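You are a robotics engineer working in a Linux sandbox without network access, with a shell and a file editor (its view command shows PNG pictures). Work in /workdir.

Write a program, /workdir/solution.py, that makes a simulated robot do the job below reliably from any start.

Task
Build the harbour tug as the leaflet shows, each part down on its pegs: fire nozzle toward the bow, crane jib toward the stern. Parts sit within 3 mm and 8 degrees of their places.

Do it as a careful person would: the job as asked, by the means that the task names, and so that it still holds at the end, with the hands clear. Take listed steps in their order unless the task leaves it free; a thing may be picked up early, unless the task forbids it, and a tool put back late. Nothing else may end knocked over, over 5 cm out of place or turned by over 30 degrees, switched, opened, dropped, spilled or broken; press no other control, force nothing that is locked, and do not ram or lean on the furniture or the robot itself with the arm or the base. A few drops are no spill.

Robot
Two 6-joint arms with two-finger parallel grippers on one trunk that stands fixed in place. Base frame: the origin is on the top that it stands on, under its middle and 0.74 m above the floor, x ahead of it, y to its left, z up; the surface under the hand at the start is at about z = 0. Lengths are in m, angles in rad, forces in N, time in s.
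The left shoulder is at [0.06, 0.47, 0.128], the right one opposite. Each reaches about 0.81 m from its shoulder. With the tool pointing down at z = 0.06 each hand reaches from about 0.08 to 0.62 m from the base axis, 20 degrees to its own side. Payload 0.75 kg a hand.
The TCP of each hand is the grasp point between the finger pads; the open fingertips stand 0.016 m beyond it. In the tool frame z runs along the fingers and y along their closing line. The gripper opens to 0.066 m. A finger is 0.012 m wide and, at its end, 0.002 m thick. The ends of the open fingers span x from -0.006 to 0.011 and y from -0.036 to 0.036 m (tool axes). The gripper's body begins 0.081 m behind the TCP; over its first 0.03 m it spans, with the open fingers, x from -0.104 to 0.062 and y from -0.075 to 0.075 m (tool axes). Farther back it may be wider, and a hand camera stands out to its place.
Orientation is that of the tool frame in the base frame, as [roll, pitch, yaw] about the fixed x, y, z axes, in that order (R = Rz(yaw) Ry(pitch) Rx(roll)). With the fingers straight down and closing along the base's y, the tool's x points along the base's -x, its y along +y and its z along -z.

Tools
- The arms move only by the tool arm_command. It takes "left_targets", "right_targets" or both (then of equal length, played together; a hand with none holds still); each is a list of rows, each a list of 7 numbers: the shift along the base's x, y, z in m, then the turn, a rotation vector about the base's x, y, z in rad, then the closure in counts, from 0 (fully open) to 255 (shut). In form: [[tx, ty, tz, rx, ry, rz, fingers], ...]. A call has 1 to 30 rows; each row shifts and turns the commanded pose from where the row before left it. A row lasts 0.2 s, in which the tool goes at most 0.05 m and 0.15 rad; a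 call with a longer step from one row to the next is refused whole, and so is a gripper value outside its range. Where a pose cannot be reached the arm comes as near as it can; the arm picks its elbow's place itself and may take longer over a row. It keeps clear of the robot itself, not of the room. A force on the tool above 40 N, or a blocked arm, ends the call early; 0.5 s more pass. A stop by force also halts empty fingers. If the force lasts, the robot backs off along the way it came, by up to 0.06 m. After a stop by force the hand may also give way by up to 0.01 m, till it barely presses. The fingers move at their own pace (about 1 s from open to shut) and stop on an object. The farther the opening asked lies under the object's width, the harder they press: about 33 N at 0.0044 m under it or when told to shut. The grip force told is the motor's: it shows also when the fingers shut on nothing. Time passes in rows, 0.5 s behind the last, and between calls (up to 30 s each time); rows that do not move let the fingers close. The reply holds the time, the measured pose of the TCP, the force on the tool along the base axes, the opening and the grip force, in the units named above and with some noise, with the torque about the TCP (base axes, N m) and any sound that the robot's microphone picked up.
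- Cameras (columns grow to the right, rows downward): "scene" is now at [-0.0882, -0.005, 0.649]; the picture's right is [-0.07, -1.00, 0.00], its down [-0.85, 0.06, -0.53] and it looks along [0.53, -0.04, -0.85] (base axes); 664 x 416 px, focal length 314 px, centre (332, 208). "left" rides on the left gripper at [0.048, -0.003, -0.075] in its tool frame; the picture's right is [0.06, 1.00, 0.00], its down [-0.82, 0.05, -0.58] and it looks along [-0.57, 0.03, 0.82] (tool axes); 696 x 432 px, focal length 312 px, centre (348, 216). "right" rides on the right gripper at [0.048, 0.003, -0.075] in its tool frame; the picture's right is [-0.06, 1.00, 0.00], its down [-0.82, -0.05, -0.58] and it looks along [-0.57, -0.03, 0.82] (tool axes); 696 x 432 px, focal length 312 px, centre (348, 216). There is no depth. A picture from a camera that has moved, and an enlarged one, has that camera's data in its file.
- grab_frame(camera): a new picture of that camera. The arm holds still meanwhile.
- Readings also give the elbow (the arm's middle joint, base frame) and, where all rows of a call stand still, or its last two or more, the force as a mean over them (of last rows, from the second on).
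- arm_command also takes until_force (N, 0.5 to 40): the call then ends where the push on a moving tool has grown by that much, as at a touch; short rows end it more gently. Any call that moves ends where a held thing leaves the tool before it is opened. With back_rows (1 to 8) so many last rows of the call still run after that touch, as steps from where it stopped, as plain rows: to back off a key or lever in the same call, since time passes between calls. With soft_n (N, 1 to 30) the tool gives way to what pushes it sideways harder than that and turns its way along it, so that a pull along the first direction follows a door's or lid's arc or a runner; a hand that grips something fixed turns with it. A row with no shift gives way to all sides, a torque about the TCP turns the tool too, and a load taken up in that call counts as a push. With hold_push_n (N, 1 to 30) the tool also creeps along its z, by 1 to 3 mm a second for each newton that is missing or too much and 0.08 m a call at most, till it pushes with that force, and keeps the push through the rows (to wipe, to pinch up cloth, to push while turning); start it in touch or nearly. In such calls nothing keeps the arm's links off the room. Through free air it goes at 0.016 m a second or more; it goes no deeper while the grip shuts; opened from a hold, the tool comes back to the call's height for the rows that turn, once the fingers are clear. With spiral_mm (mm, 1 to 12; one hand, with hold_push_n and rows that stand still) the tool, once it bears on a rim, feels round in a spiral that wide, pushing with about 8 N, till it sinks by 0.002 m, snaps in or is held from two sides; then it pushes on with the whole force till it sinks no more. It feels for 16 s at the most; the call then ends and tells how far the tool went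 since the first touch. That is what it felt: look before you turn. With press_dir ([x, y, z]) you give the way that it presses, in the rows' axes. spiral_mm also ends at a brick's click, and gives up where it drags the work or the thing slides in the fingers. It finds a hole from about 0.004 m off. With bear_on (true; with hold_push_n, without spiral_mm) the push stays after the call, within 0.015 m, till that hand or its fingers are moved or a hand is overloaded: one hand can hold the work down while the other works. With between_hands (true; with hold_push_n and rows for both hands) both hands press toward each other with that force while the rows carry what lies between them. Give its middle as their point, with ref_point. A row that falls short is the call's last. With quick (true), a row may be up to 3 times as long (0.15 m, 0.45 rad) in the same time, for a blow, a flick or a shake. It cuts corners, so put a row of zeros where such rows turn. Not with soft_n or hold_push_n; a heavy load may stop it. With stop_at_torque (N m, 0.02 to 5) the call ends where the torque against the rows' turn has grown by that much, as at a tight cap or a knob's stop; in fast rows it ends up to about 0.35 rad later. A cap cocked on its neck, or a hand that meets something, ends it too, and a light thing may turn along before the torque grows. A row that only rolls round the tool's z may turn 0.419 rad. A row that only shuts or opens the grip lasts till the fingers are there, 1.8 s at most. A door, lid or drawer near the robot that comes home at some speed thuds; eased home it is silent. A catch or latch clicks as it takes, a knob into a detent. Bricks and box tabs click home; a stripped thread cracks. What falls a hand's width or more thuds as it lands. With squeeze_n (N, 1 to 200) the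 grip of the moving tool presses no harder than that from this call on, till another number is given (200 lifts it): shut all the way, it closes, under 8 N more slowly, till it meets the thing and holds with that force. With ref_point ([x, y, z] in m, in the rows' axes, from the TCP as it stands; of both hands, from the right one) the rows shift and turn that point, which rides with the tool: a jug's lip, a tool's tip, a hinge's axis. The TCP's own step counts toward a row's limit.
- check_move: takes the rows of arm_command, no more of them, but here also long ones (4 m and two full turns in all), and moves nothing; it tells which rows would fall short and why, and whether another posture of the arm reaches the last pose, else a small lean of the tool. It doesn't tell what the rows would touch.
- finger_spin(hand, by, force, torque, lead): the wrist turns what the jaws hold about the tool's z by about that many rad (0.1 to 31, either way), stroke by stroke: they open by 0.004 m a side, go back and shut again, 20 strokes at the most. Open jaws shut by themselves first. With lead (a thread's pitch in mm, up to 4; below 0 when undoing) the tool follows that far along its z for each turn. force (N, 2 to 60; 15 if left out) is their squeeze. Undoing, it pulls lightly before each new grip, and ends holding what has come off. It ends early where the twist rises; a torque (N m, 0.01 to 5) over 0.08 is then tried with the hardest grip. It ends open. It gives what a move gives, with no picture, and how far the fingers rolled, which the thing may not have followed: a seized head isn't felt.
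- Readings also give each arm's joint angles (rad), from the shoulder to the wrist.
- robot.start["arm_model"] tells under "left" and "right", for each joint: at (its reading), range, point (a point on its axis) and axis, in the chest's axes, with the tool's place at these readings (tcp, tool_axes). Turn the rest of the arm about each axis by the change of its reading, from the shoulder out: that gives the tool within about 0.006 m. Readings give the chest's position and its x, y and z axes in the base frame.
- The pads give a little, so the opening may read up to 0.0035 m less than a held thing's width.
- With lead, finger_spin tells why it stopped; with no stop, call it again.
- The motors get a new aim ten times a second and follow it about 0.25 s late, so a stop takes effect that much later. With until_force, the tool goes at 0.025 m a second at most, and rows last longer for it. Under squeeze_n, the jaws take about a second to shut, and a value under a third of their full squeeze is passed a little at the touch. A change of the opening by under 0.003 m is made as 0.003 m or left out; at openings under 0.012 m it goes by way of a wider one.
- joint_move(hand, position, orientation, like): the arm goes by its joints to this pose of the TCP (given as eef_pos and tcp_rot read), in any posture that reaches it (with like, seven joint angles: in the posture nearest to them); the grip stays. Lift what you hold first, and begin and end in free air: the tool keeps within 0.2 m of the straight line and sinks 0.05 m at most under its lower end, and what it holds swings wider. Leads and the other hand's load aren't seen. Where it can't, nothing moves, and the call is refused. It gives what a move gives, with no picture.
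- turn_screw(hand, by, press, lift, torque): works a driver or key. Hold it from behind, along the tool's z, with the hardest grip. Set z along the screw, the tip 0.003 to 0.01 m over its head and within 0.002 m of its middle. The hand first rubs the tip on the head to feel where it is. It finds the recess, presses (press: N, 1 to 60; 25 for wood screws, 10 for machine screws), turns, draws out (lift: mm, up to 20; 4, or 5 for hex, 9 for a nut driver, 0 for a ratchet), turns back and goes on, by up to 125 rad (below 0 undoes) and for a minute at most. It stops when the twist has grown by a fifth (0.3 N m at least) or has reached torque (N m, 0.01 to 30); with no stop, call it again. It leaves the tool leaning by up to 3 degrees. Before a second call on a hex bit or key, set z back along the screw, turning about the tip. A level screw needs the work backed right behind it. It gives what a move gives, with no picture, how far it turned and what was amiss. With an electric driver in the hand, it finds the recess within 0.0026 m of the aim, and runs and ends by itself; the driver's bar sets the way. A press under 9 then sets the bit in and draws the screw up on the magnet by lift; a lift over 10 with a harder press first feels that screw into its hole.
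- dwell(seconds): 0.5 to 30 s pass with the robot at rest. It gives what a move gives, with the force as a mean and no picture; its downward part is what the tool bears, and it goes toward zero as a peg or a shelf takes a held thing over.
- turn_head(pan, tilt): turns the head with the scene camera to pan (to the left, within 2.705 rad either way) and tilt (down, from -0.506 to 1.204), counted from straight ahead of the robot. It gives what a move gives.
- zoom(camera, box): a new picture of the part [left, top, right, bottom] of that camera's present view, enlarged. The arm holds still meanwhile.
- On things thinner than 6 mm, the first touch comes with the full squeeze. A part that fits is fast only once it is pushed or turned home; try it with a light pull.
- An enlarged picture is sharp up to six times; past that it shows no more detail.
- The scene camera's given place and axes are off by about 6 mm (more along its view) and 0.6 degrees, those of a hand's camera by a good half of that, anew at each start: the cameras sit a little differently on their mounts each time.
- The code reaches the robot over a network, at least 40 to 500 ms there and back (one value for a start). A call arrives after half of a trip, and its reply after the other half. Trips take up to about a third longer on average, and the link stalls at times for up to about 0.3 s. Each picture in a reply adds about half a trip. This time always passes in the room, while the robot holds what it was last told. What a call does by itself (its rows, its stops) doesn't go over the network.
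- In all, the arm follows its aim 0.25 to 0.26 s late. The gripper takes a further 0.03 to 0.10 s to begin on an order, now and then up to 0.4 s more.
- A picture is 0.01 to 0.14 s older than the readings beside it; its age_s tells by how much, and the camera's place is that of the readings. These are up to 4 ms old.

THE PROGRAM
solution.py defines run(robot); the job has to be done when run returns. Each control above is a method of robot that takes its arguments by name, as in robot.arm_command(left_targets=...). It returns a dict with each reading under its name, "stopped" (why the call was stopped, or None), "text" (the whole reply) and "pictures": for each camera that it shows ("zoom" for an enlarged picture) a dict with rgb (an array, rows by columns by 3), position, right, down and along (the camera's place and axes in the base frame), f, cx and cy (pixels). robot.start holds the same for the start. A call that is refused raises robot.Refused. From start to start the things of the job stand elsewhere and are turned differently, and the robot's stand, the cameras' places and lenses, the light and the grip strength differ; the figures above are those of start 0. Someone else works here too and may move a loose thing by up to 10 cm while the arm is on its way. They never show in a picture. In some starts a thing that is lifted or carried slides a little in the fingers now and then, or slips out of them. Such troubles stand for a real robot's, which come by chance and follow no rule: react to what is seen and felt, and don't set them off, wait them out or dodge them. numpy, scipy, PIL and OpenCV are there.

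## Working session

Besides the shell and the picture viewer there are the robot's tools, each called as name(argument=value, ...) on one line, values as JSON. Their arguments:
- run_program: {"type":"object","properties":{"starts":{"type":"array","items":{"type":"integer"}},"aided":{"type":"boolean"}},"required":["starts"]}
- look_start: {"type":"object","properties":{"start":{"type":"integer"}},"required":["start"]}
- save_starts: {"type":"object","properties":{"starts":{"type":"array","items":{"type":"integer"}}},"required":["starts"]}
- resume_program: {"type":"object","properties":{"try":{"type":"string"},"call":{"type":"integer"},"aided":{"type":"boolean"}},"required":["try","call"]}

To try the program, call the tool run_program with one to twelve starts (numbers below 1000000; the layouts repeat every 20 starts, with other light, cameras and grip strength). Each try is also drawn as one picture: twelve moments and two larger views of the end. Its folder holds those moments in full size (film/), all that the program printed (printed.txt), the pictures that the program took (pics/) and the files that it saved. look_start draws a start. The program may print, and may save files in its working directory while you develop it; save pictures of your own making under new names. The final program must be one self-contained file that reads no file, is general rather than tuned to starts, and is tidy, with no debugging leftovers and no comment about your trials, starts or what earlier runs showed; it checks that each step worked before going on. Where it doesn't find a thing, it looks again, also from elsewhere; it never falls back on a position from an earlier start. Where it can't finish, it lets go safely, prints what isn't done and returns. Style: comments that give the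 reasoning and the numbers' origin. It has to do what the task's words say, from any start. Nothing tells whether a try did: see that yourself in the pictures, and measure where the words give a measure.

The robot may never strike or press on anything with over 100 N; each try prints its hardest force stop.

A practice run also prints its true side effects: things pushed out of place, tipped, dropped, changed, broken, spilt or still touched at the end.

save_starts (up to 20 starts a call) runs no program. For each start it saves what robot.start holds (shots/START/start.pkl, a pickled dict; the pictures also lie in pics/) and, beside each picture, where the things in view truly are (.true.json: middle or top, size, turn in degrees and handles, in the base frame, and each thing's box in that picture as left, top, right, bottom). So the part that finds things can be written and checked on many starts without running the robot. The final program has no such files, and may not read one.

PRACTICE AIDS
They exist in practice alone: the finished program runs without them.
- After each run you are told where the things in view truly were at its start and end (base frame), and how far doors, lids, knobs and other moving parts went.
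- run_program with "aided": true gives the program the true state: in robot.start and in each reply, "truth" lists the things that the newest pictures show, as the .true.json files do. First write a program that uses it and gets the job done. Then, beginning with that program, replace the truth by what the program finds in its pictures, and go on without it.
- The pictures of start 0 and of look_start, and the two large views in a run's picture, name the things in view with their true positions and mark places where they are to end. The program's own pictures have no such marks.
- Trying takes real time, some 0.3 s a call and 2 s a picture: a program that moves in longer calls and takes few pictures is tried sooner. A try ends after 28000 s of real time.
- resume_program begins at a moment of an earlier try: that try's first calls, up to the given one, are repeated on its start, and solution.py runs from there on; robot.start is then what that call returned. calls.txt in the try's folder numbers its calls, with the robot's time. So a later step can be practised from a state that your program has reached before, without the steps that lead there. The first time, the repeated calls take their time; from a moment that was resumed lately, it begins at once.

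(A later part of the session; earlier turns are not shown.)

run_program(starts=[56,64,41,42,43,45,47,48,50,53])

```text
start 56: the program ran to its end; ended at 2676 s after 1440 calls; force stops 0; side effects: none; picture: runs/022_start56/film.png
truly, at the start (base frame, m): tug hull middle [0.292, -0.239, 0.037], turned -89.0 degrees; deckhouse middle [0.447, 0.102, 0.017], turned 114.0 degrees; towing winch middle [0.229, -0.561, 0.015], turned -87.0 degrees; towing post middle [0.091, -0.086, 0.014], turned 22.0 degrees; deck hatch middle [0.369, -0.509, 0.006], turned -122.0 degrees; anchor windlass middle [0.177, 0.207, 0.012], turned 54.0 degrees; capstan middle [0.459, -0.612, 0.011], turned -135.0 degrees; bollard middle [0.405, 0.208, 0.01], turned 24.0 degrees; bollard middle [0.207, -0.619, 0.01], turned -135.0 degrees; life raft middle [0.297, -0.479, 0.011], turned -83.0 degrees; life raft middle [0.234, 0.15, 0.011], turned -80.0 degrees; lifeboat middle [0.451, -0.438, 0.012], turned 100.0 degrees; crane post middle [0.273, 0.189, 0.022], turned -138.0 degrees; crane jib middle [0.466, -0.101, 0.012], turned -58.0 degrees; smoke stack middle [0.17, -0.114, 0.02], turned -153.0 degrees; smoke stack middle [0.541, -0.281, 0.02], turned 175.0 degrees
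truly, at the end (base frame, m): tug hull middle [0.294, -0.238, 0.037], turned -89.0 degrees; deckhouse middle [0.294, -0.267, 0.083], turned -89.0 degrees; towing winch middle [0.293, -0.167, 0.081], turned -89.0 degrees; towing post middle [0.292, -0.124, 0.08], turned 91.0 degrees; deck hatch middle [0.291, -0.08, 0.072], turned -89.0 degrees; anchor windlass middle [0.296, -0.367, 0.078], turned -89.0 degrees; capstan middle [0.296, -0.406, 0.077], turned 165.0 degrees; bollard middle [0.247, -0.098, 0.076], turned 91.0 degrees; bollard middle [0.335, -0.097, 0.076], turned -89.0 degrees; life raft middle [0.343, -0.267, 0.077], turned 91.0 degrees; life raft middle [0.246, -0.268, 0.077], turned 91.0 degrees; lifeboat middle [0.245, -0.168, 0.078], turned -89.0 degrees; crane post middle [0.341, -0.177, 0.088], turned -90.0 degrees; crane jib middle [0.34, -0.159, 0.114], turned -90.0 degrees; smoke stack middle [0.308, -0.217, 0.112], turned 91.0 degrees; smoke stack middle [0.279, -0.218, 0.112], turned 91.0 degrees
Setback: test drop of the deck hatch.
Setback: the right hand doesn't get down to the deck hatch.
Setback: test drop of the capstan.
Setback: the right hand doesn't get down to the capstan.
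Setback: the right hand doesn't get down to the capstan.
Setback: the right hand doesn't get down to the capstan.
Setback: the lifeboat can't be set in as it is held.
Setback: the smoke stack can't be set in as it is held.
Setback: test drop of the mast.
Setback: the mast is nowhere to be seen.
Setback: no hand can take the mast.
GIVEN UP mast
left ['mast', 'radar']
calls 1440 real 5311

start 64: the program ran to its end; ended at 1605 s after 1460 calls; force stops 0; side effects: none; picture: runs/022_start64/film.png
truly, at the start (base frame, m): tug hull middle [0.307, -0.165, 0.037], turned 91.0 degrees; deckhouse middle [0.399, 0.163, 0.017], turned -69.0 degrees; towing winch middle [0.383, -0.456, 0.015], turned -70.0 degrees; towing post middle [0.473, -0.041, 0.014], turned 99.0 degrees; deck hatch middle [0.548, -0.16, 0.006], turned -158.0 degrees; anchor windlass middle [0.29, 0.306, 0.012], turned -46.0 degrees; capstan middle [0.17, -0.279, 0.011], turned 159.0 degrees; bollard middle [0.431, 0.051, 0.01], turned -153.0 degrees; bollard middle [0.493, -0.158, 0.01], turned -117.0 degrees; life raft middle [0.3, -0.496, 0.011], turned -169.0 degrees; life raft middle [0.4, 0.268, 0.011], turned -140.0 degrees; lifeboat middle [0.18, -0.541, 0.012], turned 75.0 degrees; crane post middle [0.181, -0.071, 0.022], turned -85.0 degrees; crane jib middle [0.278, 0.237, 0.012], turned 175.0 degrees; smoke stack middle [0.492, -0.092, 0.02], turned 168.0 degrees; smoke stack middle [0.109, -0.164, 0.02], turned -175.0 degrees
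truly, at the end (base frame, m): tug hull middle [0.309, -0.169, 0.037], turned 90.0 degrees; deckhouse middle [0.309, -0.139, 0.083], turned 90.0 degrees; towing winch middle [0.309, -0.239, 0.081], turned -90.0 degrees; towing post middle [0.309, -0.283, 0.08], turned -90.0 degrees; deck hatch middle [0.308, -0.327, 0.072], turned -90.0 degrees; anchor windlass middle [0.309, -0.039, 0.078], turned 90.0 degrees; capstan middle [0.309, -0.001, 0.077], turned 56.0 degrees; bollard middle [0.352, -0.309, 0.076], turned -90.0 degrees; bollard middle [0.264, -0.309, 0.076], turned -90.0 degrees; life raft middle [0.261, -0.139, 0.077], turned -90.0 degrees; life raft middle [0.357, -0.139, 0.077], turned -90.0 degrees; lifeboat middle [0.356, -0.239, 0.078], turned 90.0 degrees; crane post middle [0.261, -0.229, 0.088], turned -90.0 degrees; crane jib middle [0.261, -0.247, 0.114], turned 90.0 degrees; smoke stack middle [0.324, -0.189, 0.112], turned 90.0 degrees; smoke stack middle [0.294, -0.189, 0.112], turned -90.0 degrees
Setback: test drop of the deck hatch.
Setback: test drop of the capstan.
Setback: the right arm was stopped: out of reach.
Setback: the left arm was stopped: stopped in row 5 (left hand): the held thing left the tool; the commanded pose is now the measured one.
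left []
calls 1460 real 3488

start 41: the program ran to its end; ended at 1570 s after 1041 calls; force stops 0; side effects: none; picture: runs/022_start41/film.png
truly, at the start (base frame, m): tug hull middle [0.328, -0.045, 0.037], turned -89.0 degrees; deckhouse middle [0.39, 0.325, 0.017], turned 125.0 degrees; towing winch middle [0.257, -0.328, 0.015], turned 81.0 degrees; towing post middle [0.491, -0.007, 0.014], turned 165.0 degrees; deck hatch middle [0.385, -0.363, 0.006], turned 130.0 degrees; anchor windlass middle [0.132, -0.051, 0.012], turned -53.0 degrees; capstan middle [0.348, -0.437, 0.011], turned -44.0 degrees; bollard middle [0.248, 0.379, 0.01], turned -143.0 degrees; bollard middle [0.178, -0.405, 0.01], turned 60.0 degrees; life raft middle [0.39, -0.278, 0.011], turned -14.0 degrees; life raft middle [0.272, 0.21, 0.011], turned -72.0 degrees; lifeboat middle [0.327, -0.269, 0.012], turned -174.0 degrees; crane post middle [0.205, 0.253, 0.022], turned 97.0 degrees; crane jib middle [0.496, 0.439, 0.012], turned -131.0 degrees; smoke stack middle [0.115, 0.2, 0.02], turned 2.0 degrees; smoke stack middle [0.433, -0.363, 0.02], turned -86.0 degrees
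truly, at the end (base frame, m): tug hull middle [0.329, -0.045, 0.037], turned -89.0 degrees; deckhouse middle [0.33, -0.074, 0.083], turned -89.0 degrees; towing winch middle [0.328, 0.025, 0.081], turned -89.0 degrees; towing post middle [0.327, 0.07, 0.08], turned 91.0 degrees; deck hatch middle [0.326, 0.114, 0.072], turned -89.0 degrees; anchor windlass middle [0.331, -0.175, 0.078], turned 91.0 degrees; capstan middle [0.332, -0.212, 0.077], turned 58.0 degrees; bollard middle [0.37, 0.096, 0.076], turned 91.0 degrees; bollard middle [0.128, -0.387, 0.01], turned 57.0 degrees; life raft middle [0.378, -0.074, 0.077], turned 91.0 degrees; life raft middle [0.282, -0.075, 0.077], turned -89.0 degrees; lifeboat middle [0.28, 0.025, 0.078], turned -89.0 degrees; crane post middle [0.376, 0.016, 0.088], turned -89.0 degrees; crane jib middle [0.376, 0.034, 0.114], turned -89.0 degrees; smoke stack middle [0.314, -0.025, 0.112], turned -89.0 degrees; smoke stack middle [0.344, -0.024, 0.112], turned 91.0 degrees
Setback: the bollard is no longer there.
Setback: no hand can take the bollard.
Setback: no hand can take the bollard.
GIVEN UP bollard
Setback: the right arm was stopped: stopped in row 11 (right hand): the held thing left the tool; the commanded pose is now the measured one.
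Setback: the right camera doesn't find the tug.
left []
calls 1041 real 3078

start 42: the program ran to its end; ended at 1523 s after 1147 calls; force stops 0; side effects: none; picture: runs/022_start42/film.png
truly, at the start (base frame, m): tug hull middle [0.251, -0.04, 0.037], turned -90.0 degrees; deckhouse middle [0.336, 0.322, 0.017], turned -178.0 degrees; towing winch middle [0.412, -0.271, 0.015], turned 12.0 degrees; towing post middle [0.179, 0.326, 0.014], turned -152.0 degrees; deck hatch middle [0.144, -0.201, 0.006], turned 89.0 degrees; anchor windlass middle [0.269, 0.406, 0.012], turned 106.0 degrees; capstan middle [0.104, -0.275, 0.011], turned 113.0 degrees; bollard middle [0.379, 0.044, 0.01], turned -99.0 degrees; bollard middle [0.425, -0.329, 0.01], turned 171.0 degrees; life raft middle [0.436, -0.493, 0.011], turned 55.0 degrees; life raft middle [0.048, 0.203, 0.011], turned 125.0 degrees; lifeboat middle [0.435, -0.129, 0.012], turned -170.0 degrees; crane post middle [0.351, 0.084, 0.022], turned 77.0 degrees; crane jib middle [0.353, 0.406, 0.012], turned 161.0 degrees; smoke stack middle [0.111, 0.114, 0.02], turned -135.0 degrees; smoke stack middle [0.378, -0.459, 0.02], turned 59.0 degrees
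truly, at the end (base frame, m): tug hull middle [0.251, -0.04, 0.037], turned -90.0 degrees; deckhouse middle [0.252, -0.07, 0.083], turned -90.0 degrees; towing winch middle [0.251, 0.03, 0.081], turned 90.0 degrees; towing post middle [0.251, 0.074, 0.08], turned -90.0 degrees; deck hatch middle [0.251, 0.118, 0.072], turned -90.0 degrees; anchor windlass middle [0.251, -0.17, 0.078], turned -90.0 degrees; capstan middle [0.252, -0.208, 0.077], turned -47.0 degrees; bollard middle [0.295, 0.1, 0.076], turned 90.0 degrees; bollard middle [0.207, 0.099, 0.076], turned 90.0 degrees; life raft middle [0.299, -0.07, 0.077], turned -90.0 degrees; life raft middle [0.203, -0.07, 0.077], turned -90.0 degrees; lifeboat middle [0.203, 0.03, 0.078], turned -90.0 degrees; crane post middle [0.299, 0.02, 0.088], turned -90.0 degrees; crane jib middle [0.299, 0.038, 0.114], turned -90.0 degrees; smoke stack middle [0.237, -0.02, 0.112], turned -90.0 degrees; smoke stack middle [0.267, -0.02, 0.112], turned -90.0 degrees
Setback: test drop of the crane post.
Setback: the lifeboat is no longer there.
Setback: test drop of the life raft.
left []
calls 1147 real 3117

start 43: the program ran to its end; ended at 1555 s after 969 calls; force stops 0; side effects: none; picture: runs/022_start43/film.png
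truly, at the start (base frame, m): tug hull middle [0.297, -0.041, 0.037], turned -91.0 degrees; deckhouse middle [0.456, 0.304, 0.017], turned -103.0 degrees; towing winch middle [0.257, -0.531, 0.015], turned -30.0 degrees; towing post middle [0.181, 0.209, 0.014], turned -110.0 degrees; deck hatch middle [0.171, -0.249, 0.006], turned 141.0 degrees; anchor windlass middle [0.431, 0.012, 0.012], turned 0.0 degrees; capstan middle [0.144, -0.34, 0.011], turned -118.0 degrees; bollard middle [0.31, 0.289, 0.01], turned 172.0 degrees; bollard middle [0.326, -0.377, 0.01], turned -140.0 degrees; life raft middle [0.327, -0.543, 0.011], turned -55.0 degrees; life raft middle [0.25, 0.429, 0.011], turned -28.0 degrees; lifeboat middle [0.419, -0.463, 0.012], turned 158.0 degrees; crane post middle [0.117, 0.095, 0.022], turned -131.0 degrees; crane jib middle [0.464, 0.085, 0.012], turned -152.0 degrees; smoke stack middle [0.443, 0.418, 0.02], turned -42.0 degrees; smoke stack middle [0.479, -0.13, 0.02], turned -134.0 degrees
truly, at the end (base frame, m): tug hull middle [0.297, -0.041, 0.037], turned -91.0 degrees; deckhouse middle [0.297, -0.07, 0.083], turned -91.0 degrees; towing winch middle [0.299, 0.03, 0.081], turned 89.0 degrees; towing post middle [0.299, 0.074, 0.08], turned 89.0 degrees; deck hatch middle [0.3, 0.117, 0.072], turned -91.0 degrees; anchor windlass middle [0.294, -0.171, 0.078], turned 89.0 degrees; capstan middle [0.294, -0.209, 0.077], turned 57.0 degrees; bollard middle [0.344, 0.099, 0.076], turned -91.0 degrees; bollard middle [0.256, 0.1, 0.076], turned 89.0 degrees; life raft middle [0.344, -0.071, 0.077], turned 89.0 degrees; life raft middle [0.249, -0.069, 0.077], turned 89.0 degrees; lifeboat middle [0.251, 0.031, 0.078], turned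 89.0 degrees; crane post middle [0.347, 0.018, 0.088], turned -91.0 degrees; crane jib middle [0.347, 0.036, 0.114], turned -91.0 degrees; smoke stack middle [0.283, -0.02, 0.112], turned -91.0 degrees; smoke stack middle [0.313, -0.021, 0.112], turned -91.0 degrees
Setback: test drop of the capstan.
Setback: test drop of the life raft.
Setback: test drop of the smoke stack.
Setback: the right arm was stopped: stopped in row 30 (right hand): the held thing left the tool; the commanded pose is now the measured one.
left []
calls 969 real 3419

start 45: the program ran to its end; ended at 1528 s after 1239 calls; force stops 0; side effects: none; picture: runs/022_start45/film.png
truly, at the start (base frame, m): tug hull middle [0.257, -0.025, 0.037], turned -88.0 degrees; deckhouse middle [0.338, 0.287, 0.017], turned -122.0 degrees; towing winch middle [0.11, -0.182, 0.015], turned -145.0 degrees; towing post middle [0.124, 0.092, 0.014], turned 34.0 degrees; deck hatch middle [0.049, -0.147, 0.006], turned -17.0 degrees; anchor windlass middle [0.371, -0.053, 0.012], turned 100.0 degrees; capstan middle [0.266, -0.512, 0.011], turned 124.0 degrees; bollard middle [0.15, 0.036, 0.01], turned 33.0 degrees; bollard middle [0.089, 0.004, 0.01], turned 86.0 degrees; life raft middle [0.252, -0.384, 0.011], turned 86.0 degrees; life raft middle [0.246, 0.329, 0.011], turned -102.0 degrees; lifeboat middle [0.279, -0.444, 0.012], turned -22.0 degrees; crane post middle [0.274, 0.42, 0.022], turned 49.0 degrees; crane jib middle [0.43, -0.003, 0.012], turned -101.0 degrees; smoke stack middle [0.139, 0.357, 0.02], turned 85.0 degrees; smoke stack middle [0.324, -0.302, 0.02], turned 144.0 degrees
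truly, at the end (base frame, m): tug hull middle [0.257, -0.025, 0.037], turned -88.0 degrees; deckhouse middle [0.258, -0.055, 0.083], turned -88.0 degrees; towing winch middle [0.255, 0.045, 0.081], turned 92.0 degrees; towing post middle [0.253, 0.089, 0.08], turned -88.0 degrees; deck hatch middle [0.252, 0.133, 0.072], turned -88.0 degrees; anchor windlass middle [0.261, -0.155, 0.078], turned -88.0 degrees; capstan middle [0.262, -0.193, 0.077], turned 32.0 degrees; bollard middle [0.297, 0.116, 0.076], turned -88.0 degrees; bollard middle [0.208, 0.114, 0.076], turned 92.0 degrees; life raft middle [0.21, -0.056, 0.077], turned -88.0 degrees; life raft middle [0.306, -0.054, 0.077], turned 92.0 degrees; lifeboat middle [0.207, 0.044, 0.078], turned -88.0 degrees; crane post middle [0.303, 0.037, 0.088], turned 92.0 degrees; crane jib middle [0.303, 0.055, 0.114], turned -88.0 degrees; smoke stack middle [0.241, -0.005, 0.112], turned -88.0 degrees; smoke stack middle [0.272, -0.004, 0.112], turned -88.0 degrees
Setback: test drop of the anchor windlass.
Setback: test drop of the life raft.
Setback: test drop of the life raft.
Setback: test drop of the smoke stack.
Setback: there is no room to grip the smoke stack.
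Setback: test drop of the mast.
left []
calls 1239 real 3210

start 47: the program ran to its end; ended at 1565 s after 950 calls; force stops 0; side effects: none; picture: runs/022_start47/film.png
truly, at the start (base frame, m): tug hull middle [0.249, 0.004, 0.037], turned -88.0 degrees; deckhouse middle [0.311, 0.338, 0.017], turned 108.0 degrees; towing winch middle [0.322, -0.462, 0.015], turned -134.0 degrees; towing post middle [0.383, 0.373, 0.014], turned 3.0 degrees; deck hatch middle [0.36, -0.048, 0.006], turned -97.0 degrees; anchor windlass middle [0.405, 0.008, 0.012], turned 2.0 degrees; capstan middle [0.229, -0.229, 0.011], turned -119.0 degrees; bollard middle [0.389, 0.237, 0.01], turned -37.0 degrees; bollard middle [0.283, -0.342, 0.01], turned -99.0 degrees; life raft middle [0.076, -0.27, 0.011], turned -122.0 degrees; life raft middle [0.215, 0.32, 0.011], turned -115.0 degrees; lifeboat middle [0.421, -0.356, 0.012], turned 124.0 degrees; crane post middle [0.372, 0.185, 0.022], turned 160.0 degrees; crane jib middle [0.441, 0.138, 0.012], turned 68.0 degrees; smoke stack middle [0.394, 0.302, 0.02], turned 55.0 degrees; smoke stack middle [-0.003, -0.085, 0.02], turned -5.0 degrees
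truly, at the end (base frame, m): tug hull middle [0.249, 0.004, 0.037], turned -88.0 degrees; deckhouse middle [0.25, -0.026, 0.083], turned -88.0 degrees; towing winch middle [0.247, 0.074, 0.081], turned 92.0 degrees; towing post middle [0.245, 0.118, 0.08], turned -88.0 degrees; deck hatch middle [0.244, 0.162, 0.072], turned 92.0 degrees; anchor windlass middle [0.254, -0.126, 0.078], turned 92.0 degrees; capstan middle [0.254, -0.164, 0.077], turned -11.0 degrees; bollard middle [0.288, 0.145, 0.076], turned 92.0 degrees; bollard middle [0.2, 0.142, 0.076], turned -88.0 degrees; life raft middle [0.298, -0.024, 0.077], turned 92.0 degrees; life raft middle [0.202, -0.028, 0.077], turned 92.0 degrees; lifeboat middle [0.198, 0.072, 0.078], turned -88.0 degrees; crane post middle [0.295, 0.065, 0.088], turned -88.0 degrees; crane jib middle [0.294, 0.083, 0.114], turned -88.0 degrees; smoke stack middle [0.234, 0.023, 0.112], turned -88.0 degrees; smoke stack middle [0.264, 0.025, 0.112], turned -88.0 degrees
Setback: test drop of the bollard.
Setback: the towing winch is no longer there.
Setback: the towing winch can't be set in as it is held.
Setback: test drop of the smoke stack.
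left []
calls 950 real 3255

start 48: the program ran to its end; ended at 1780 s after 1156 calls; force stops 0; side effects: none; picture: runs/022_start48/film.png
truly, at the start (base frame, m): tug hull middle [0.256, 0.07, 0.037], turned -89.0 degrees; deckhouse middle [0.425, 0.297, 0.017], turned -84.0 degrees; towing winch middle [0.126, -0.278, 0.015], turned 129.0 degrees; towing post middle [0.188, 0.343, 0.014], turned -58.0 degrees; deck hatch middle [0.185, -0.406, 0.006], turned -73.0 degrees; anchor windlass middle [0.315, 0.41, 0.012], turned 3.0 degrees; capstan middle [0.259, -0.197, 0.011], turned -120.0 degrees; bollard middle [0.11, 0.16, 0.01], turned -9.0 degrees; bollard middle [0.407, -0.448, 0.01], turned 133.0 degrees; life raft middle [0.136, -0.055, 0.011], turned -137.0 degrees; life raft middle [0.38, 0.14, 0.011], turned -175.0 degrees; lifeboat middle [0.046, -0.308, 0.012], turned 62.0 degrees; crane post middle [0.12, 0.345, 0.022], turned 174.0 degrees; crane jib middle [0.381, 0.437, 0.012], turned -105.0 degrees; smoke stack middle [0.271, 0.297, 0.02], turned -161.0 degrees; smoke stack middle [0.331, -0.293, 0.02], turned -14.0 degrees
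truly, at the end (base frame, m): tug hull middle [0.257, 0.069, 0.037], turned -89.0 degrees; deckhouse middle [0.258, 0.039, 0.083], turned -89.0 degrees; towing winch middle [0.256, 0.139, 0.081], turned -89.0 degrees; towing post middle [0.254, 0.183, 0.08], turned -89.0 degrees; deck hatch middle [0.254, 0.227, 0.072], turned -89.0 degrees; anchor windlass middle [0.26, -0.061, 0.078], turned 91.0 degrees; capstan middle [0.26, -0.099, 0.077], turned -16.0 degrees; bollard middle [0.298, 0.21, 0.076], turned 91.0 degrees; bollard middle [0.21, 0.208, 0.076], turned -89.0 degrees; life raft middle [0.305, 0.04, 0.077], turned 91.0 degrees; life raft middle [0.21, 0.038, 0.077], turned -89.0 degrees; lifeboat middle [0.208, 0.138, 0.078], turned -89.0 degrees; crane post middle [0.304, 0.13, 0.088], turned -89.0 degrees; crane jib middle [0.304, 0.148, 0.114], turned -89.0 degrees; smoke stack middle [0.272, 0.089, 0.112], turned -89.0 degrees; smoke stack middle [0.242, 0.088, 0.112], turned 91.0 degrees
Setback: test drop of the towing post.
Setback: test drop of the crane post.
Setback: test drop of the life raft.
Setback: test drop of the fire nozzle.
Setback: the smoke stack can't be set in as it is held.
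Setback: the right arm was stopped: stopped in row 5 (right hand): the held thing left the tool; the commanded pose is now the measured one.
Setback: test drop of the mast.
left []
calls 1156 real 3694

start 50: the program ran to its end; ended at 1899 s after 1067 calls; force stops 0; side effects: none; picture: runs/022_start50/film.png
truly, at the start (base frame, m): tug hull middle [0.302, -0.083, 0.037], turned -95.0 degrees; deckhouse middle [0.427, 0.251, 0.017], turned -96.0 degrees; towing winch middle [0.308, -0.497, 0.015], turned 79.0 degrees; towing post middle [0.505, 0.118, 0.014], turned 171.0 degrees; deck hatch middle [0.198, -0.333, 0.006], turned 91.0 degrees; anchor windlass middle [0.158, 0.136, 0.012], turned -149.0 degrees; capstan middle [0.366, -0.424, 0.011], turned -179.0 degrees; bollard middle [0.22, 0.312, 0.01], turned -146.0 degrees; bollard middle [0.222, -0.466, 0.01], turned -117.0 degrees; life raft middle [0.444, -0.142, 0.011], turned -165.0 degrees; life raft middle [0.493, 0.047, 0.011], turned -6.0 degrees; lifeboat middle [0.519, -0.06, 0.012], turned -163.0 degrees; crane post middle [0.408, 0.439, 0.022], turned -25.0 degrees; crane jib middle [0.446, 0.382, 0.012], turned -39.0 degrees; smoke stack middle [0.364, 0.268, 0.02], turned 52.0 degrees; smoke stack middle [0.42, -0.29, 0.02], turned -172.0 degrees
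truly, at the end (base frame, m): tug hull middle [0.303, -0.081, 0.037], turned -95.0 degrees; deckhouse middle [0.301, -0.11, 0.083], turned -95.0 degrees; towing winch middle [0.309, -0.011, 0.081], turned -95.0 degrees; towing post middle [0.313, 0.033, 0.08], turned 85.0 degrees; deck hatch middle [0.317, 0.077, 0.072], turned -95.0 degrees; anchor windlass middle [0.292, -0.21, 0.078], turned 85.0 degrees; capstan middle [0.289, -0.248, 0.077], turned 24.0 degrees; bollard middle [0.359, 0.055, 0.076], turned -95.0 degrees; bollard middle [0.271, 0.062, 0.076], turned 86.0 degrees; life raft middle [0.253, -0.107, 0.077], turned -95.0 degrees; life raft middle [0.348, -0.115, 0.077], turned -95.0 degrees; lifeboat middle [0.261, -0.007, 0.078], turned -95.0 degrees; crane post middle [0.356, -0.025, 0.088], turned 85.0 degrees; crane jib middle [0.358, -0.007, 0.114], turned -95.0 degrees; smoke stack middle [0.29, -0.06, 0.112], turned -95.0 degrees; smoke stack middle [0.32, -0.062, 0.112], turned 85.0 degrees
Setback: test drop of the crane post.
Setback: test drop of the life raft.
Setback: test drop of the fire nozzle.
Setback: the fire nozzle is no longer there.
Setback: test drop of the smoke stack.
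left []
calls 1067 real 3923

start 53: the program ran to its end; ended at 1442 s after 994 calls; force stops 0; side effects: none; picture: runs/022_start53/film.png
truly, at the start (base frame, m): tug hull middle [0.311, -0.151, 0.037], turned -91.0 degrees; deckhouse middle [0.458, -0.101, 0.017], turned 60.0 degrees; towing winch middle [0.182, -0.6, 0.015], turned 21.0 degrees; towing post middle [0.183, 0.157, 0.014], turned -86.0 degrees; deck hatch middle [0.387, -0.51, 0.006], turned 173.0 degrees; anchor windlass middle [0.473, 0.045, 0.012], turned -8.0 degrees; capstan middle [0.217, -0.18, 0.011], turned -178.0 degrees; bollard middle [0.438, 0.17, 0.01], turned -60.0 degrees; bollard middle [0.299, -0.431, 0.01], turned 53.0 degrees; life raft middle [0.494, -0.476, 0.011], turned 167.0 degrees; life raft middle [0.344, 0.148, 0.011], turned -43.0 degrees; lifeboat middle [0.095, -0.341, 0.012], turned 34.0 degrees; crane post middle [0.313, 0.199, 0.022], turned -72.0 degrees; crane jib middle [0.367, 0.087, 0.012], turned 28.0 degrees; smoke stack middle [0.095, 0.071, 0.02], turned 28.0 degrees; smoke stack middle [0.305, -0.473, 0.02], turned 87.0 degrees
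truly, at the end (base frame, m): tug hull middle [0.311, -0.152, 0.037], turned -91.0 degrees; deckhouse middle [0.311, -0.181, 0.083], turned -91.0 degrees; towing winch middle [0.313, -0.081, 0.081], turned -91.0 degrees; towing post middle [0.314, -0.037, 0.08], turned 88.0 degrees; deck hatch middle [0.315, 0.006, 0.072], turned 89.0 degrees; anchor windlass middle [0.309, -0.281, 0.078], turned 89.0 degrees; capstan middle [0.308, -0.32, 0.077], turned 114.0 degrees; bollard middle [0.271, -0.011, 0.076], turned -91.0 degrees; bollard middle [0.358, -0.013, 0.076], turned -91.0 degrees; life raft middle [0.263, -0.181, 0.077], turned -91.0 degrees; life raft middle [0.359, -0.182, 0.077], turned -91.0 degrees; lifeboat middle [0.265, -0.08, 0.078], turned 89.0 degrees; crane post middle [0.361, -0.092, 0.088], turned -91.0 degrees; crane jib middle [0.361, -0.074, 0.114], turned -91.0 degrees; smoke stack middle [0.297, -0.131, 0.112], turned 88.0 degrees; smoke stack middle [0.327, -0.131, 0.112], turned -91.0 degrees
Setback: test drop of the towing post.
Setback: the capstan is no longer there.
Setback: test drop of the lifeboat.
Setback: the right arm was stopped: out of reach.
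Setback: test drop of the life raft.
left []
calls 994 real 3133
```

```bash
cd /workdir; for s in 64 41 43 48; do echo == $s; grep -B7 -A9 "STOP.*left the tool" runs/022_start$s/notes.txt | grep -vE "other|route" | cut -c1-190 | grep -vE "^(left|right|clock|chest|head)" | head -22; done
```

```text
== 64
== 41
== 43
== 48
```

```bash
cd /workdir; grep -nE "PICK|MISHAP|pick miss|TEST|SET DOWN|survey|grip gap" runs/022_start56/notes.txt | cut -c1-200 | sed -n '14,60p'
```

```text
85: 185 TEST DROP deck hatch [ 360.65 -506.06   42.72   31.51   18.01   55.18]
86: 186 MISHAP test drop of the deck hatch
88: 191 survey right [('towing winch', array([ 227., -562.]), 0, np.float64(0.72))]
89: 191 survey right [('deck hatch', array([ 324., -478.]), 180, np.float64(0.81))]
91: 194 PICK deck hatch right cost 28.68 direct False width 26.00 lean 126.00 at [ 323.6  -477.66   11.71   79.91 -160.82    0.15] q [-0.29  0.76  1.63  0.35  1.66 -2.91]
95: 198    pick miss [ 2.86 -3.06  3.7 ]
96: 199    pick miss [ 2.76 -3.16  3.51]
97: 200    pick miss [ 2.76 -3.06  3.41]
98: 201    pick miss [ 2.76 -3.16  3.41]
99: 201 MISHAP the right hand doesn't get down to the deck hatch
102: 207 PICK deck hatch right cost 27.43 direct False width 26.00 lean 126.00 at [ 323.86 -476.84   11.99  160.98   80.26   -0.74] q [-0.28  0.76  1.63  0.35  1.67 -2.91]
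106: 211    pick miss [ 0.46 -0.31  1.39]
107: 212    grip gap 25.10 of 26.00 [-1.09  0.02 -1.03  0.1   0.26 -0.04]
111: 234 SET DOWN deck hatch [180.   120.    15.99  29.09 108.64 111.85]
114: 246 survey right [('radar', array([316.,  70.]), 0, np.float64(0.62)), ('life raft', array([234., 149.]), 0, np.float64(0.76))]
115: 246 survey right [('deck hatch', array([180., 122.]), 90, np.float64(0.82))]
119: 254 PICK deck hatch left cost 3.22 direct True width 26 lean 42.00 at [179.75 122.47  16.89 -87.59  23.1  -23.02] q [-0.8   0.4   2.16 -1.27  0.83  2.29]
125: 258    pick miss [ 2.34 -2.92  1.03]
126: 259    pick miss [-0.36 -1.05  0.3 ]
127: 260    grip gap 25.10 of 26 [-0.75 -0.27  0.54  0.45 -0.05  0.36]
143: 289 PICK towing post right cost 0.15 direct True width 15 lean 0.00 at [ 88.26 -87.14   0.08   0.07  -0.15  22.26] q [1.47 0.48 1.73 0.04 0.93 2.64]
146: 293    pick miss [-0.09  0.42  1.19]
147: 294    grip gap 14.10 of 15 [ 0.39 -0.47 -0.85  0.17  0.11  0.06]
163: 319 PICK towing winch right cost 0.33 direct True width 28 lean 0.00 at [ 227.48 -561.88    0.87    0.12    0.44   92.95] q [-0.51 -0.05  2.41  0.03  0.78 -0.56]
166: 323    pick miss [-0.09 -0.01  0.22]
167: 324    grip gap 27.20 of 28 [ 0.39  0.21  0.29 -0.11  0.19  0.21]
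183: 348 PICK capstan right cost 0.15 direct True width 15 lean 0.00 at [ 457.81 -612.72   -0.1    -0.03   -0.03  151.  ] q [-0.37  0.59  1.56  0.05  1.    2.74]
185: 352    pick miss [0.3  0.47 0.09]
186: 353    grip gap 13.90 of 15 [ 0.24 -0.56  0.61 -0.   -0.35 -0.3 ]
188: 357 TEST DROP capstan [ 472.35 -609.12   45.36   53.84    2.06 -168.06]
189: 358 MISHAP test drop of the capstan
191: 364 survey right [('lifeboat', array([ 452., -436.]), 0, np.float64(0.63))]
192: 364 survey right []
194: 374 survey scene [('fire nozzle', array([ 190., -391.]), 0, np.float64(0.72)), ('life raft', array([ 293., -480.]), 0, np.float64(0.74)), ('lifeboat', array([ 450., -439.]), 0, np.float64(0.69))]
195: 374 survey scene []
196: 378 survey scene [('life raft', array([ 291., -478.]), 0, np.float64(0.72)), ('roof', array([ 389., -765.]), 0, np.float64(0.75))]
197: 378 survey scene []
200: 383 survey right [('life raft', array([ 295., -479.]), 0, np.float64(0.63))]
201: 383 survey right []
204: 389 survey right []
205: 389 survey right []
208: 408 survey scene [('fire nozzle', array([ 190., -391.]), 0, np.float64(0.7)), ('smoke stack', array([ 169., -116.]), 0, np.float64(0.75)), ('life raft', array([ 293., -480.]), 0, np.float64(0.73)
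209: 408 survey scene []
210: 422 survey scene [('anchor windlass', array([173., 209.]), 0, np.float64(0.72)), ('life raft', array([231., 153.]), 0, np.float64(0.76)), ('crane post', array([270., 192.]), 0, np.float64(0.67)),
211: 422 survey scene []
214: 430 survey left [('deckhouse', array([447., 100.]), 0, np.float64(0.63)), ('life raft', array([233., 147.]), 0, np.float64(0.62)), ('anchor windlass', array([176., 204.]), 0, np.float64(0.69))]
215: 430 survey left []
```

```bash
cd /workdir; for s in 64 41 43 48; do echo == $s; n=$(grep -n "MISHAP.*left the tool" runs/022_start$s/notes.txt | cut -d: -f1); sed -n "$((n-45)),$((n+40))p" runs/022_start$s/notes.txt | grep -E "^ *[0-9]+ " | grep -vE "other|route" | cut -c1-170 | grep -B5 -A8 "MISHAP.*left the"; done
```

```text
== 64
1114    pick miss [ 0.86 -1.38  1.93]
1115    pick miss [-0.06  0.44  0.6 ]
1116    grip gap 51.70 of 52 [-0.7  -0.11  0.28 -0.09 -0.11  0.09]
1118    load q 0.72 [ 0.1   0.05  0.35 -0.    0.12 -0.06]
1120    STOP clock: 1109.1
1120 MISHAP the left arm was stopped: stopped in row 5 (left hand): the held thing left the tool; the commanded pose is now the measured one
1121 LOST near [386.62 184.23 167.6 ]
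1125 survey left []
1125 survey left []
1134 survey scene [('crane jib', array([268., 244.]), 0, np.float64(0.74)), ('deckhouse', array([367., 164.]), 1, np.float64(0.72)), ('radar', array([481., 301.]), 0, np.
1134 survey scene []
1137 PICK deckhouse left cost 3.75 direct True width 52 lean 30.00 at [367.2  163.52   1.17   0.66  -0.05 -84.76] q [-0.92  0.91  1.06  0.28  1.66 -2.63]
1139    part deckhouse q 0.73 [ 2.8  -0.79 -1.55 -0.97 -0.54 -0.13] z -0.40
1141    pick miss [0.17 0.45 0.  ]
== 41
 836    part roof q 0.79 [-0.11 -0.4   0.12  0.02  0.32  0.3 ] z -0.10
 838    pick miss [ 0.35 -1.39 -1.12]
 839    grip gap 49.10 of 50 [-0.93 -0.89  1.41  0.21  0.09 -0.15]
 841    load q 0.80 [ 0.13 -0.03 -0.09 -0.31 -0.28  0.11]
 844    STOP clock: 1228.7
 844 MISHAP the right arm was stopped: stopped in row 11 (right hand): the held thing left the tool; the commanded pose is now the measured one
 845 LOST near [409.07 -92.34 170.22]
 849 survey right []
 849 survey right [('roof', array([500., -99.]), 0, np.float64(0.7))]
 852 PICK roof right cost 0.88 direct True width 46 lean 15.00 at [500.01 -98.99  -0.83  -0.08  -0.24 177.25] q [ 0.77  0.97  0.9  -0.25  1.11  0.99]
 854    part roof q 0.77 [ 0.39 -0.33  0.84 -0.02  0.02 -0.12] z 0.01
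 856    pick miss [ 2.42 -0.03  0.41]
 857    grip gap 45.10 of 46 [-1.75 -0.23  0.88  0.01  0.03  0.29]
 859    load q 0.79 [ 0.32 -0.04  0.06  0.12  0.15 -0.37]
== 43
 792    part roof q 0.79 [-0.43 -0.43 -0.02 -0.19 -0.18  0.28] z 0.52
 794    pick miss [-0.68  0.1   0.5 ]
 795    grip gap 45.20 of 46 [-0.69  0.03 -0.1   0.11 -0.03 -0.33]
 797    load q 0.77 [-0.34 -0.04  0.32 -0.01  0.13  0.21]
 800    STOP clock: 1284.6
 800 MISHAP the right arm was stopped: stopped in row 30 (right hand): the held thing left the tool; the commanded pose is now the measured one
 801 LOST near [ 361.75 -143.3   155.84]
 807 survey right []
 807 survey right [('roof', array([ 409., -344.]), 161, np.float64(0.73))]
 810 PICK roof right cost 26.13 direct False width 50.00 lean 120.00 at [ 408.53 -343.99   16.44 -156.07  -42.55    7.52] q [ 0.73  0.57  1.81 -0.84  1.11  2.24]
 812    part roof q 0.81 [-0.39  0.28 -0.93  0.1  -0.34 -0.31] z 17.40
 814    pick miss [-0.4   1.76 -0.67]
 815    grip gap 49.40 of 50.00 [ 1.86  0.84 -0.34 -0.06 -0.04 -0.  ]
 817    load q 0.77 [ 0.12  0.01  0.26  0.11 -0.25  0.01]
== 48
 991    load q 0.57 [-0.11 -0.13  1.1   2.56 -0.71  0.45]
 993    load q 0.77 [ 0.22  0.58  0.54  7.55 -0.51  2.61]
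1000 SET DOWN roof [ 120.  -30.    0.    0.    0. -150.]
1001    load q 0.79 [-0.02 -0.01  0.   -0.02  0.14  0.01]
1003    STOP clock: 1539.5
1003 MISHAP the right arm was stopped: stopped in row 5 (right hand): the held thing left the tool; the commanded pose is now the measured one
1010 SET DOWN roof [ 120.  -30.    0.    0.    0. -150.]
1011    load q 0.35 [-1.26  0.35  1.31 -0.16  3.08  0.71]
1013    load q 0.79 [-1.86  9.27  3.81  0.01 -1.02  0.19]
1018 SET DOWN roof [ 120.  -30.    0.    0.    0. -150.]
1019    load q 0.79 [ 0.01  0.02 -0.03  0.11  0.09  0.05]
1021    down at [ 120.81  -26.98    0.63    0.11    0.88 -150.2 ]
1035 PICK roof left cost 0.52 direct True width 50 lean 0.00 at [ 120.81  -26.98    0.     -0.     -0.   -150.2 ] q [-1.44  0.83  1.13  0.04  1.2  -0.46]
1037    part roof q 0.78 [ 0.25  0.98  0.65  0.04 -0.06  0.1 ] z 0.65
```

```bash
cd /workdir; grep -E "PICK|MISHAP|pick miss|TEST|SET DOWN|survey.*(capstan|mast)|grip gap|down at|load q" runs/022_start56/notes.txt | cut -c1-180 | awk '$1>430' | grep -vE "^ *(6[0-9][0-9]|7[0-4][0-9]) " | awk '!(/load q/ && !(($1>700&&$1<800)))' | head -70
```

```text
 450 survey right [('anchor windlass', array([178., 204.]), 0, np.float64(0.69)), ('life raft', array([234., 149.]), 0, np.float64(0.66)), ('mast', array([230.,  13.]), 0, np.float
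 459 survey right [('capstan', array([ 468., -608.]), 93, np.float64(0.72))]
 463 PICK capstan right cost 12.17 direct False width 15.10 lean 60.00 at [ 467.59 -607.94    7.44  -92.35  -42.68   70.35] q [-0.13  0.43  2.05 -1.26  0.47 -1.91]
 467    pick miss [2.02 0.54 3.54]
 468    pick miss [2.41 0.53 3.44]
 469    pick miss [2.35 0.57 3.35]
 470    pick miss [2.44 0.66 3.25]
 470 MISHAP the right hand doesn't get down to the capstan
 476 PICK capstan right cost 11.37 direct False width 15.10 lean 60.00 at [ 470.   -606.24    8.76  119.76  -46.61 -120.81] q [-0.11  0.45  2.03 -1.28  0.51 -1.88]
 480    pick miss [1.97 2.52 3.9 ]
 481    pick miss [2.89 2.38 3.59]
 482    pick miss [2.88 2.39 3.49]
 483    pick miss [2.86 2.39 3.38]
 483 MISHAP the right hand doesn't get down to the capstan
 489 PICK capstan right cost 12.23 direct False width 15.10 lean 60.00 at [ 469.59 -605.82    8.39  119.    -47.25 -120.5 ] q [-0.09  0.44  2.05 -1.3   0.53 -1.86]
 493    pick miss [0.73 3.62 4.48]
 494    pick miss [3.34 3.32 4.31]
 495    pick miss [3.85 3.09 4.06]
 496    pick miss [3.94 3.02 4.08]
 496 MISHAP the right hand doesn't get down to the capstan
 504 PICK capstan right cost 12.47 direct False width 15.10 lean 66.00 at [ 469.19 -606.06    8.03  119.11  -47.18 -120.62] q [-0.4   0.39  1.99  0.42  0.32  2.73]
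 508    pick miss [-1.61  0.13  0.19]
 509    grip gap 13.90 of 15.10 [-0.28  1.03  0.33  0.17  0.19  0.21]
 545 SET DOWN capstan [240.    90.     2.05  -4.14  15.41  29.75]
 548    down at [240.62  90.84   2.77  -3.59  14.08  29.68]
 557 PICK capstan right cost 0.50 direct True width 15 lean 15.00 at [240.62  90.84   0.     0.     0.    29.84] q [ 1.26  0.95  0.94 -0.03  1.   -2.91]
 561    pick miss [-1.44 -0.41 -1.76]
 562    grip gap 13.70 of 15 [-0.97 -0.91  1.44 -0.14 -0.03  0.05]
 588 PICK anchor windlass right cost 2.87 direct True width 36 lean 42.00 at [177.57 204.48  -0.35  -0.03  -0.02  53.3 ] q [ 1.49  1.14  0.73 -0.56  0.73  0.9 ]
 592    pick miss [-1.6  -0.3  -0.47]
 593    grip gap 35.30 of 36 [ 0.37  0.75 -0.    0.21  0.18 -0.15]
 753    load q 0.76 [-0.03 -0.03  0.04  0.02 -0.04  0.01]
 764 PICK life raft right cost 1.45 direct True width 14 lean 30.00 at [232.72 150.49   1.58  -0.26  -0.64  99.49] q [ 1.21  1.04  0.82  0.37  0.83 -0.71]
 768    pick miss [ 0.67 -0.26 -1.64]
 769    grip gap 13.10 of 14 [-0.47 -1.41  0.66  0.24  0.07 -0.13]
 771    load q 0.71 [-0.14 -0.05  0.13 -0.29  0.05  0.09]
 778    load q 0.69 [ 0.04 -0.04  0.17  0.21  0.12  0.05]
 782    load q 0.70 [ 0.01  0.01 -0.04  0.01 -0.12  0.07]
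 795 PICK deckhouse left cost 5.11 direct False width 52 lean 0.00 at [446.24 101.51  -1.93  -0.23   0.05 113.54] q [-0.76  0.92  0.97  0.02  1.25 -2.77]
 799    pick miss [ 0.05 -0.27  0.14]
 800    grip gap 51.50 of 52 [-0.04  0.26  0.67 -0.05 -0.01 -0.27]
 808 SET DOWN deckhouse [150.   0.   0.  -0.  -0.  60.]
 811    down at [150.22   0.43   0.03   0.03  -0.08  60.  ]
 823 PICK deckhouse right cost 0.52 direct True width 52 lean 0.00 at [150.22   0.43   0.     0.     0.    60.  ] q [1.36 0.76 1.25 0.04 1.14 0.31]
 827    pick miss [ 0.2   0.2  -0.09]
 828    grip gap 51.50 of 52 [-0.03  0.13  0.99  0.11  0.12  0.6 ]
 854 PICK crane jib right cost 0.38 direct True width 15 lean 0.00 at [ 473.26 -116.57   -1.21    0.07   -0.18  -58.79] q [0.69 0.98 0.86 0.04 1.31 1.7 ]
 858    pick miss [ 0.32  0.62 -0.62]
 859    grip gap 14.40 of 15 [ 0.06  0.53  1.01  0.07  0.13 -0.24]
 882 PICK wheelhouse right cost 0.40 direct True width 40 lean 0.00 at [ 460.29 -214.46   -0.3     0.11    0.13  116.69] q [ 0.56  0.74  1.28  0.04  1.13 -1.49]
 886    pick miss [-0.06 -0.01 -0.47]
 887    grip gap 39.10 of 40 [ 0.07  0.33  1.77  0.08 -0.13  0.01]
1072 PICK fire nozzle right cost 12.48 direct False width 18.38 lean 44.41 at [ 187.9  -388.49   -0.05   -0.01   -0.02   92.46] q [ 1.22  0.28  2.32 -0.45  1.23  0.03]
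1076    pick miss [ 0.1   0.37 -0.23]
1077    grip gap 13.70 of 18.38 [-0.34  0.42  0.72  0.17  0.27  0.19]
1087 SET DOWN fire nozzle [  90.   -240.      0.54    5.45   -1.43  151.05]
1090    down at [  89.52 -237.86    0.34    4.96   -1.68  151.52]
1097 PICK fire nozzle right cost 0.14 direct True width 14 lean 0.00 at [  89.52 -237.86    0.      0.      0.    151.6 ] q [ 1.44  0.09  2.28  0.04  0.78 -1.21]
1101    pick miss [0.3  0.6  0.24]
1102    grip gap 13.50 of 14 [ 0.6  -0.36  0.55  0.26 -0.1   0.15]
1128 PICK smoke stack right cost 0.15 direct True width 15 lean 0.00 at [ 167.06 -113.46    0.04    0.08   -0.01   27.12] q [1.26 0.46 1.75 0.04 0.94 0.77]
1132    pick miss [ 0.1   0.8  -0.59]
1133    grip gap 14.10 of 15 [-0.23  0.43  0.89  0.02 -0.02  0.05]
1156 PICK smoke stack right cost 4.30 direct True width 15 lean 42.00 at [ 538.98 -281.23   -0.39    0.21    0.21  175.15] q [ 0.52  0.62  1.7  -1.1   0.45  1.57]
1160    pick miss [ 0.82 -0.83 -0.84]
1161    grip gap 14.10 of 15 [-0.42 -0.34  1.38  0.06 -0.4   0.11]
1163 MISHAP the smoke stack can't be set in as it is held
1169 SET DOWN smoke stack [  90. -240.    0.    0.    0.    0.]
1172    down at [  89.11 -236.67    0.11    0.3    -0.49    0.33]
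1179 PICK smoke stack right cost 0.20 direct True width 20 lean 0.00 at [  89.11 -236.67    0.      0.      0.      0.33] q [ 1.43  0.08  2.26  0.04  0.81 -0.15]
```

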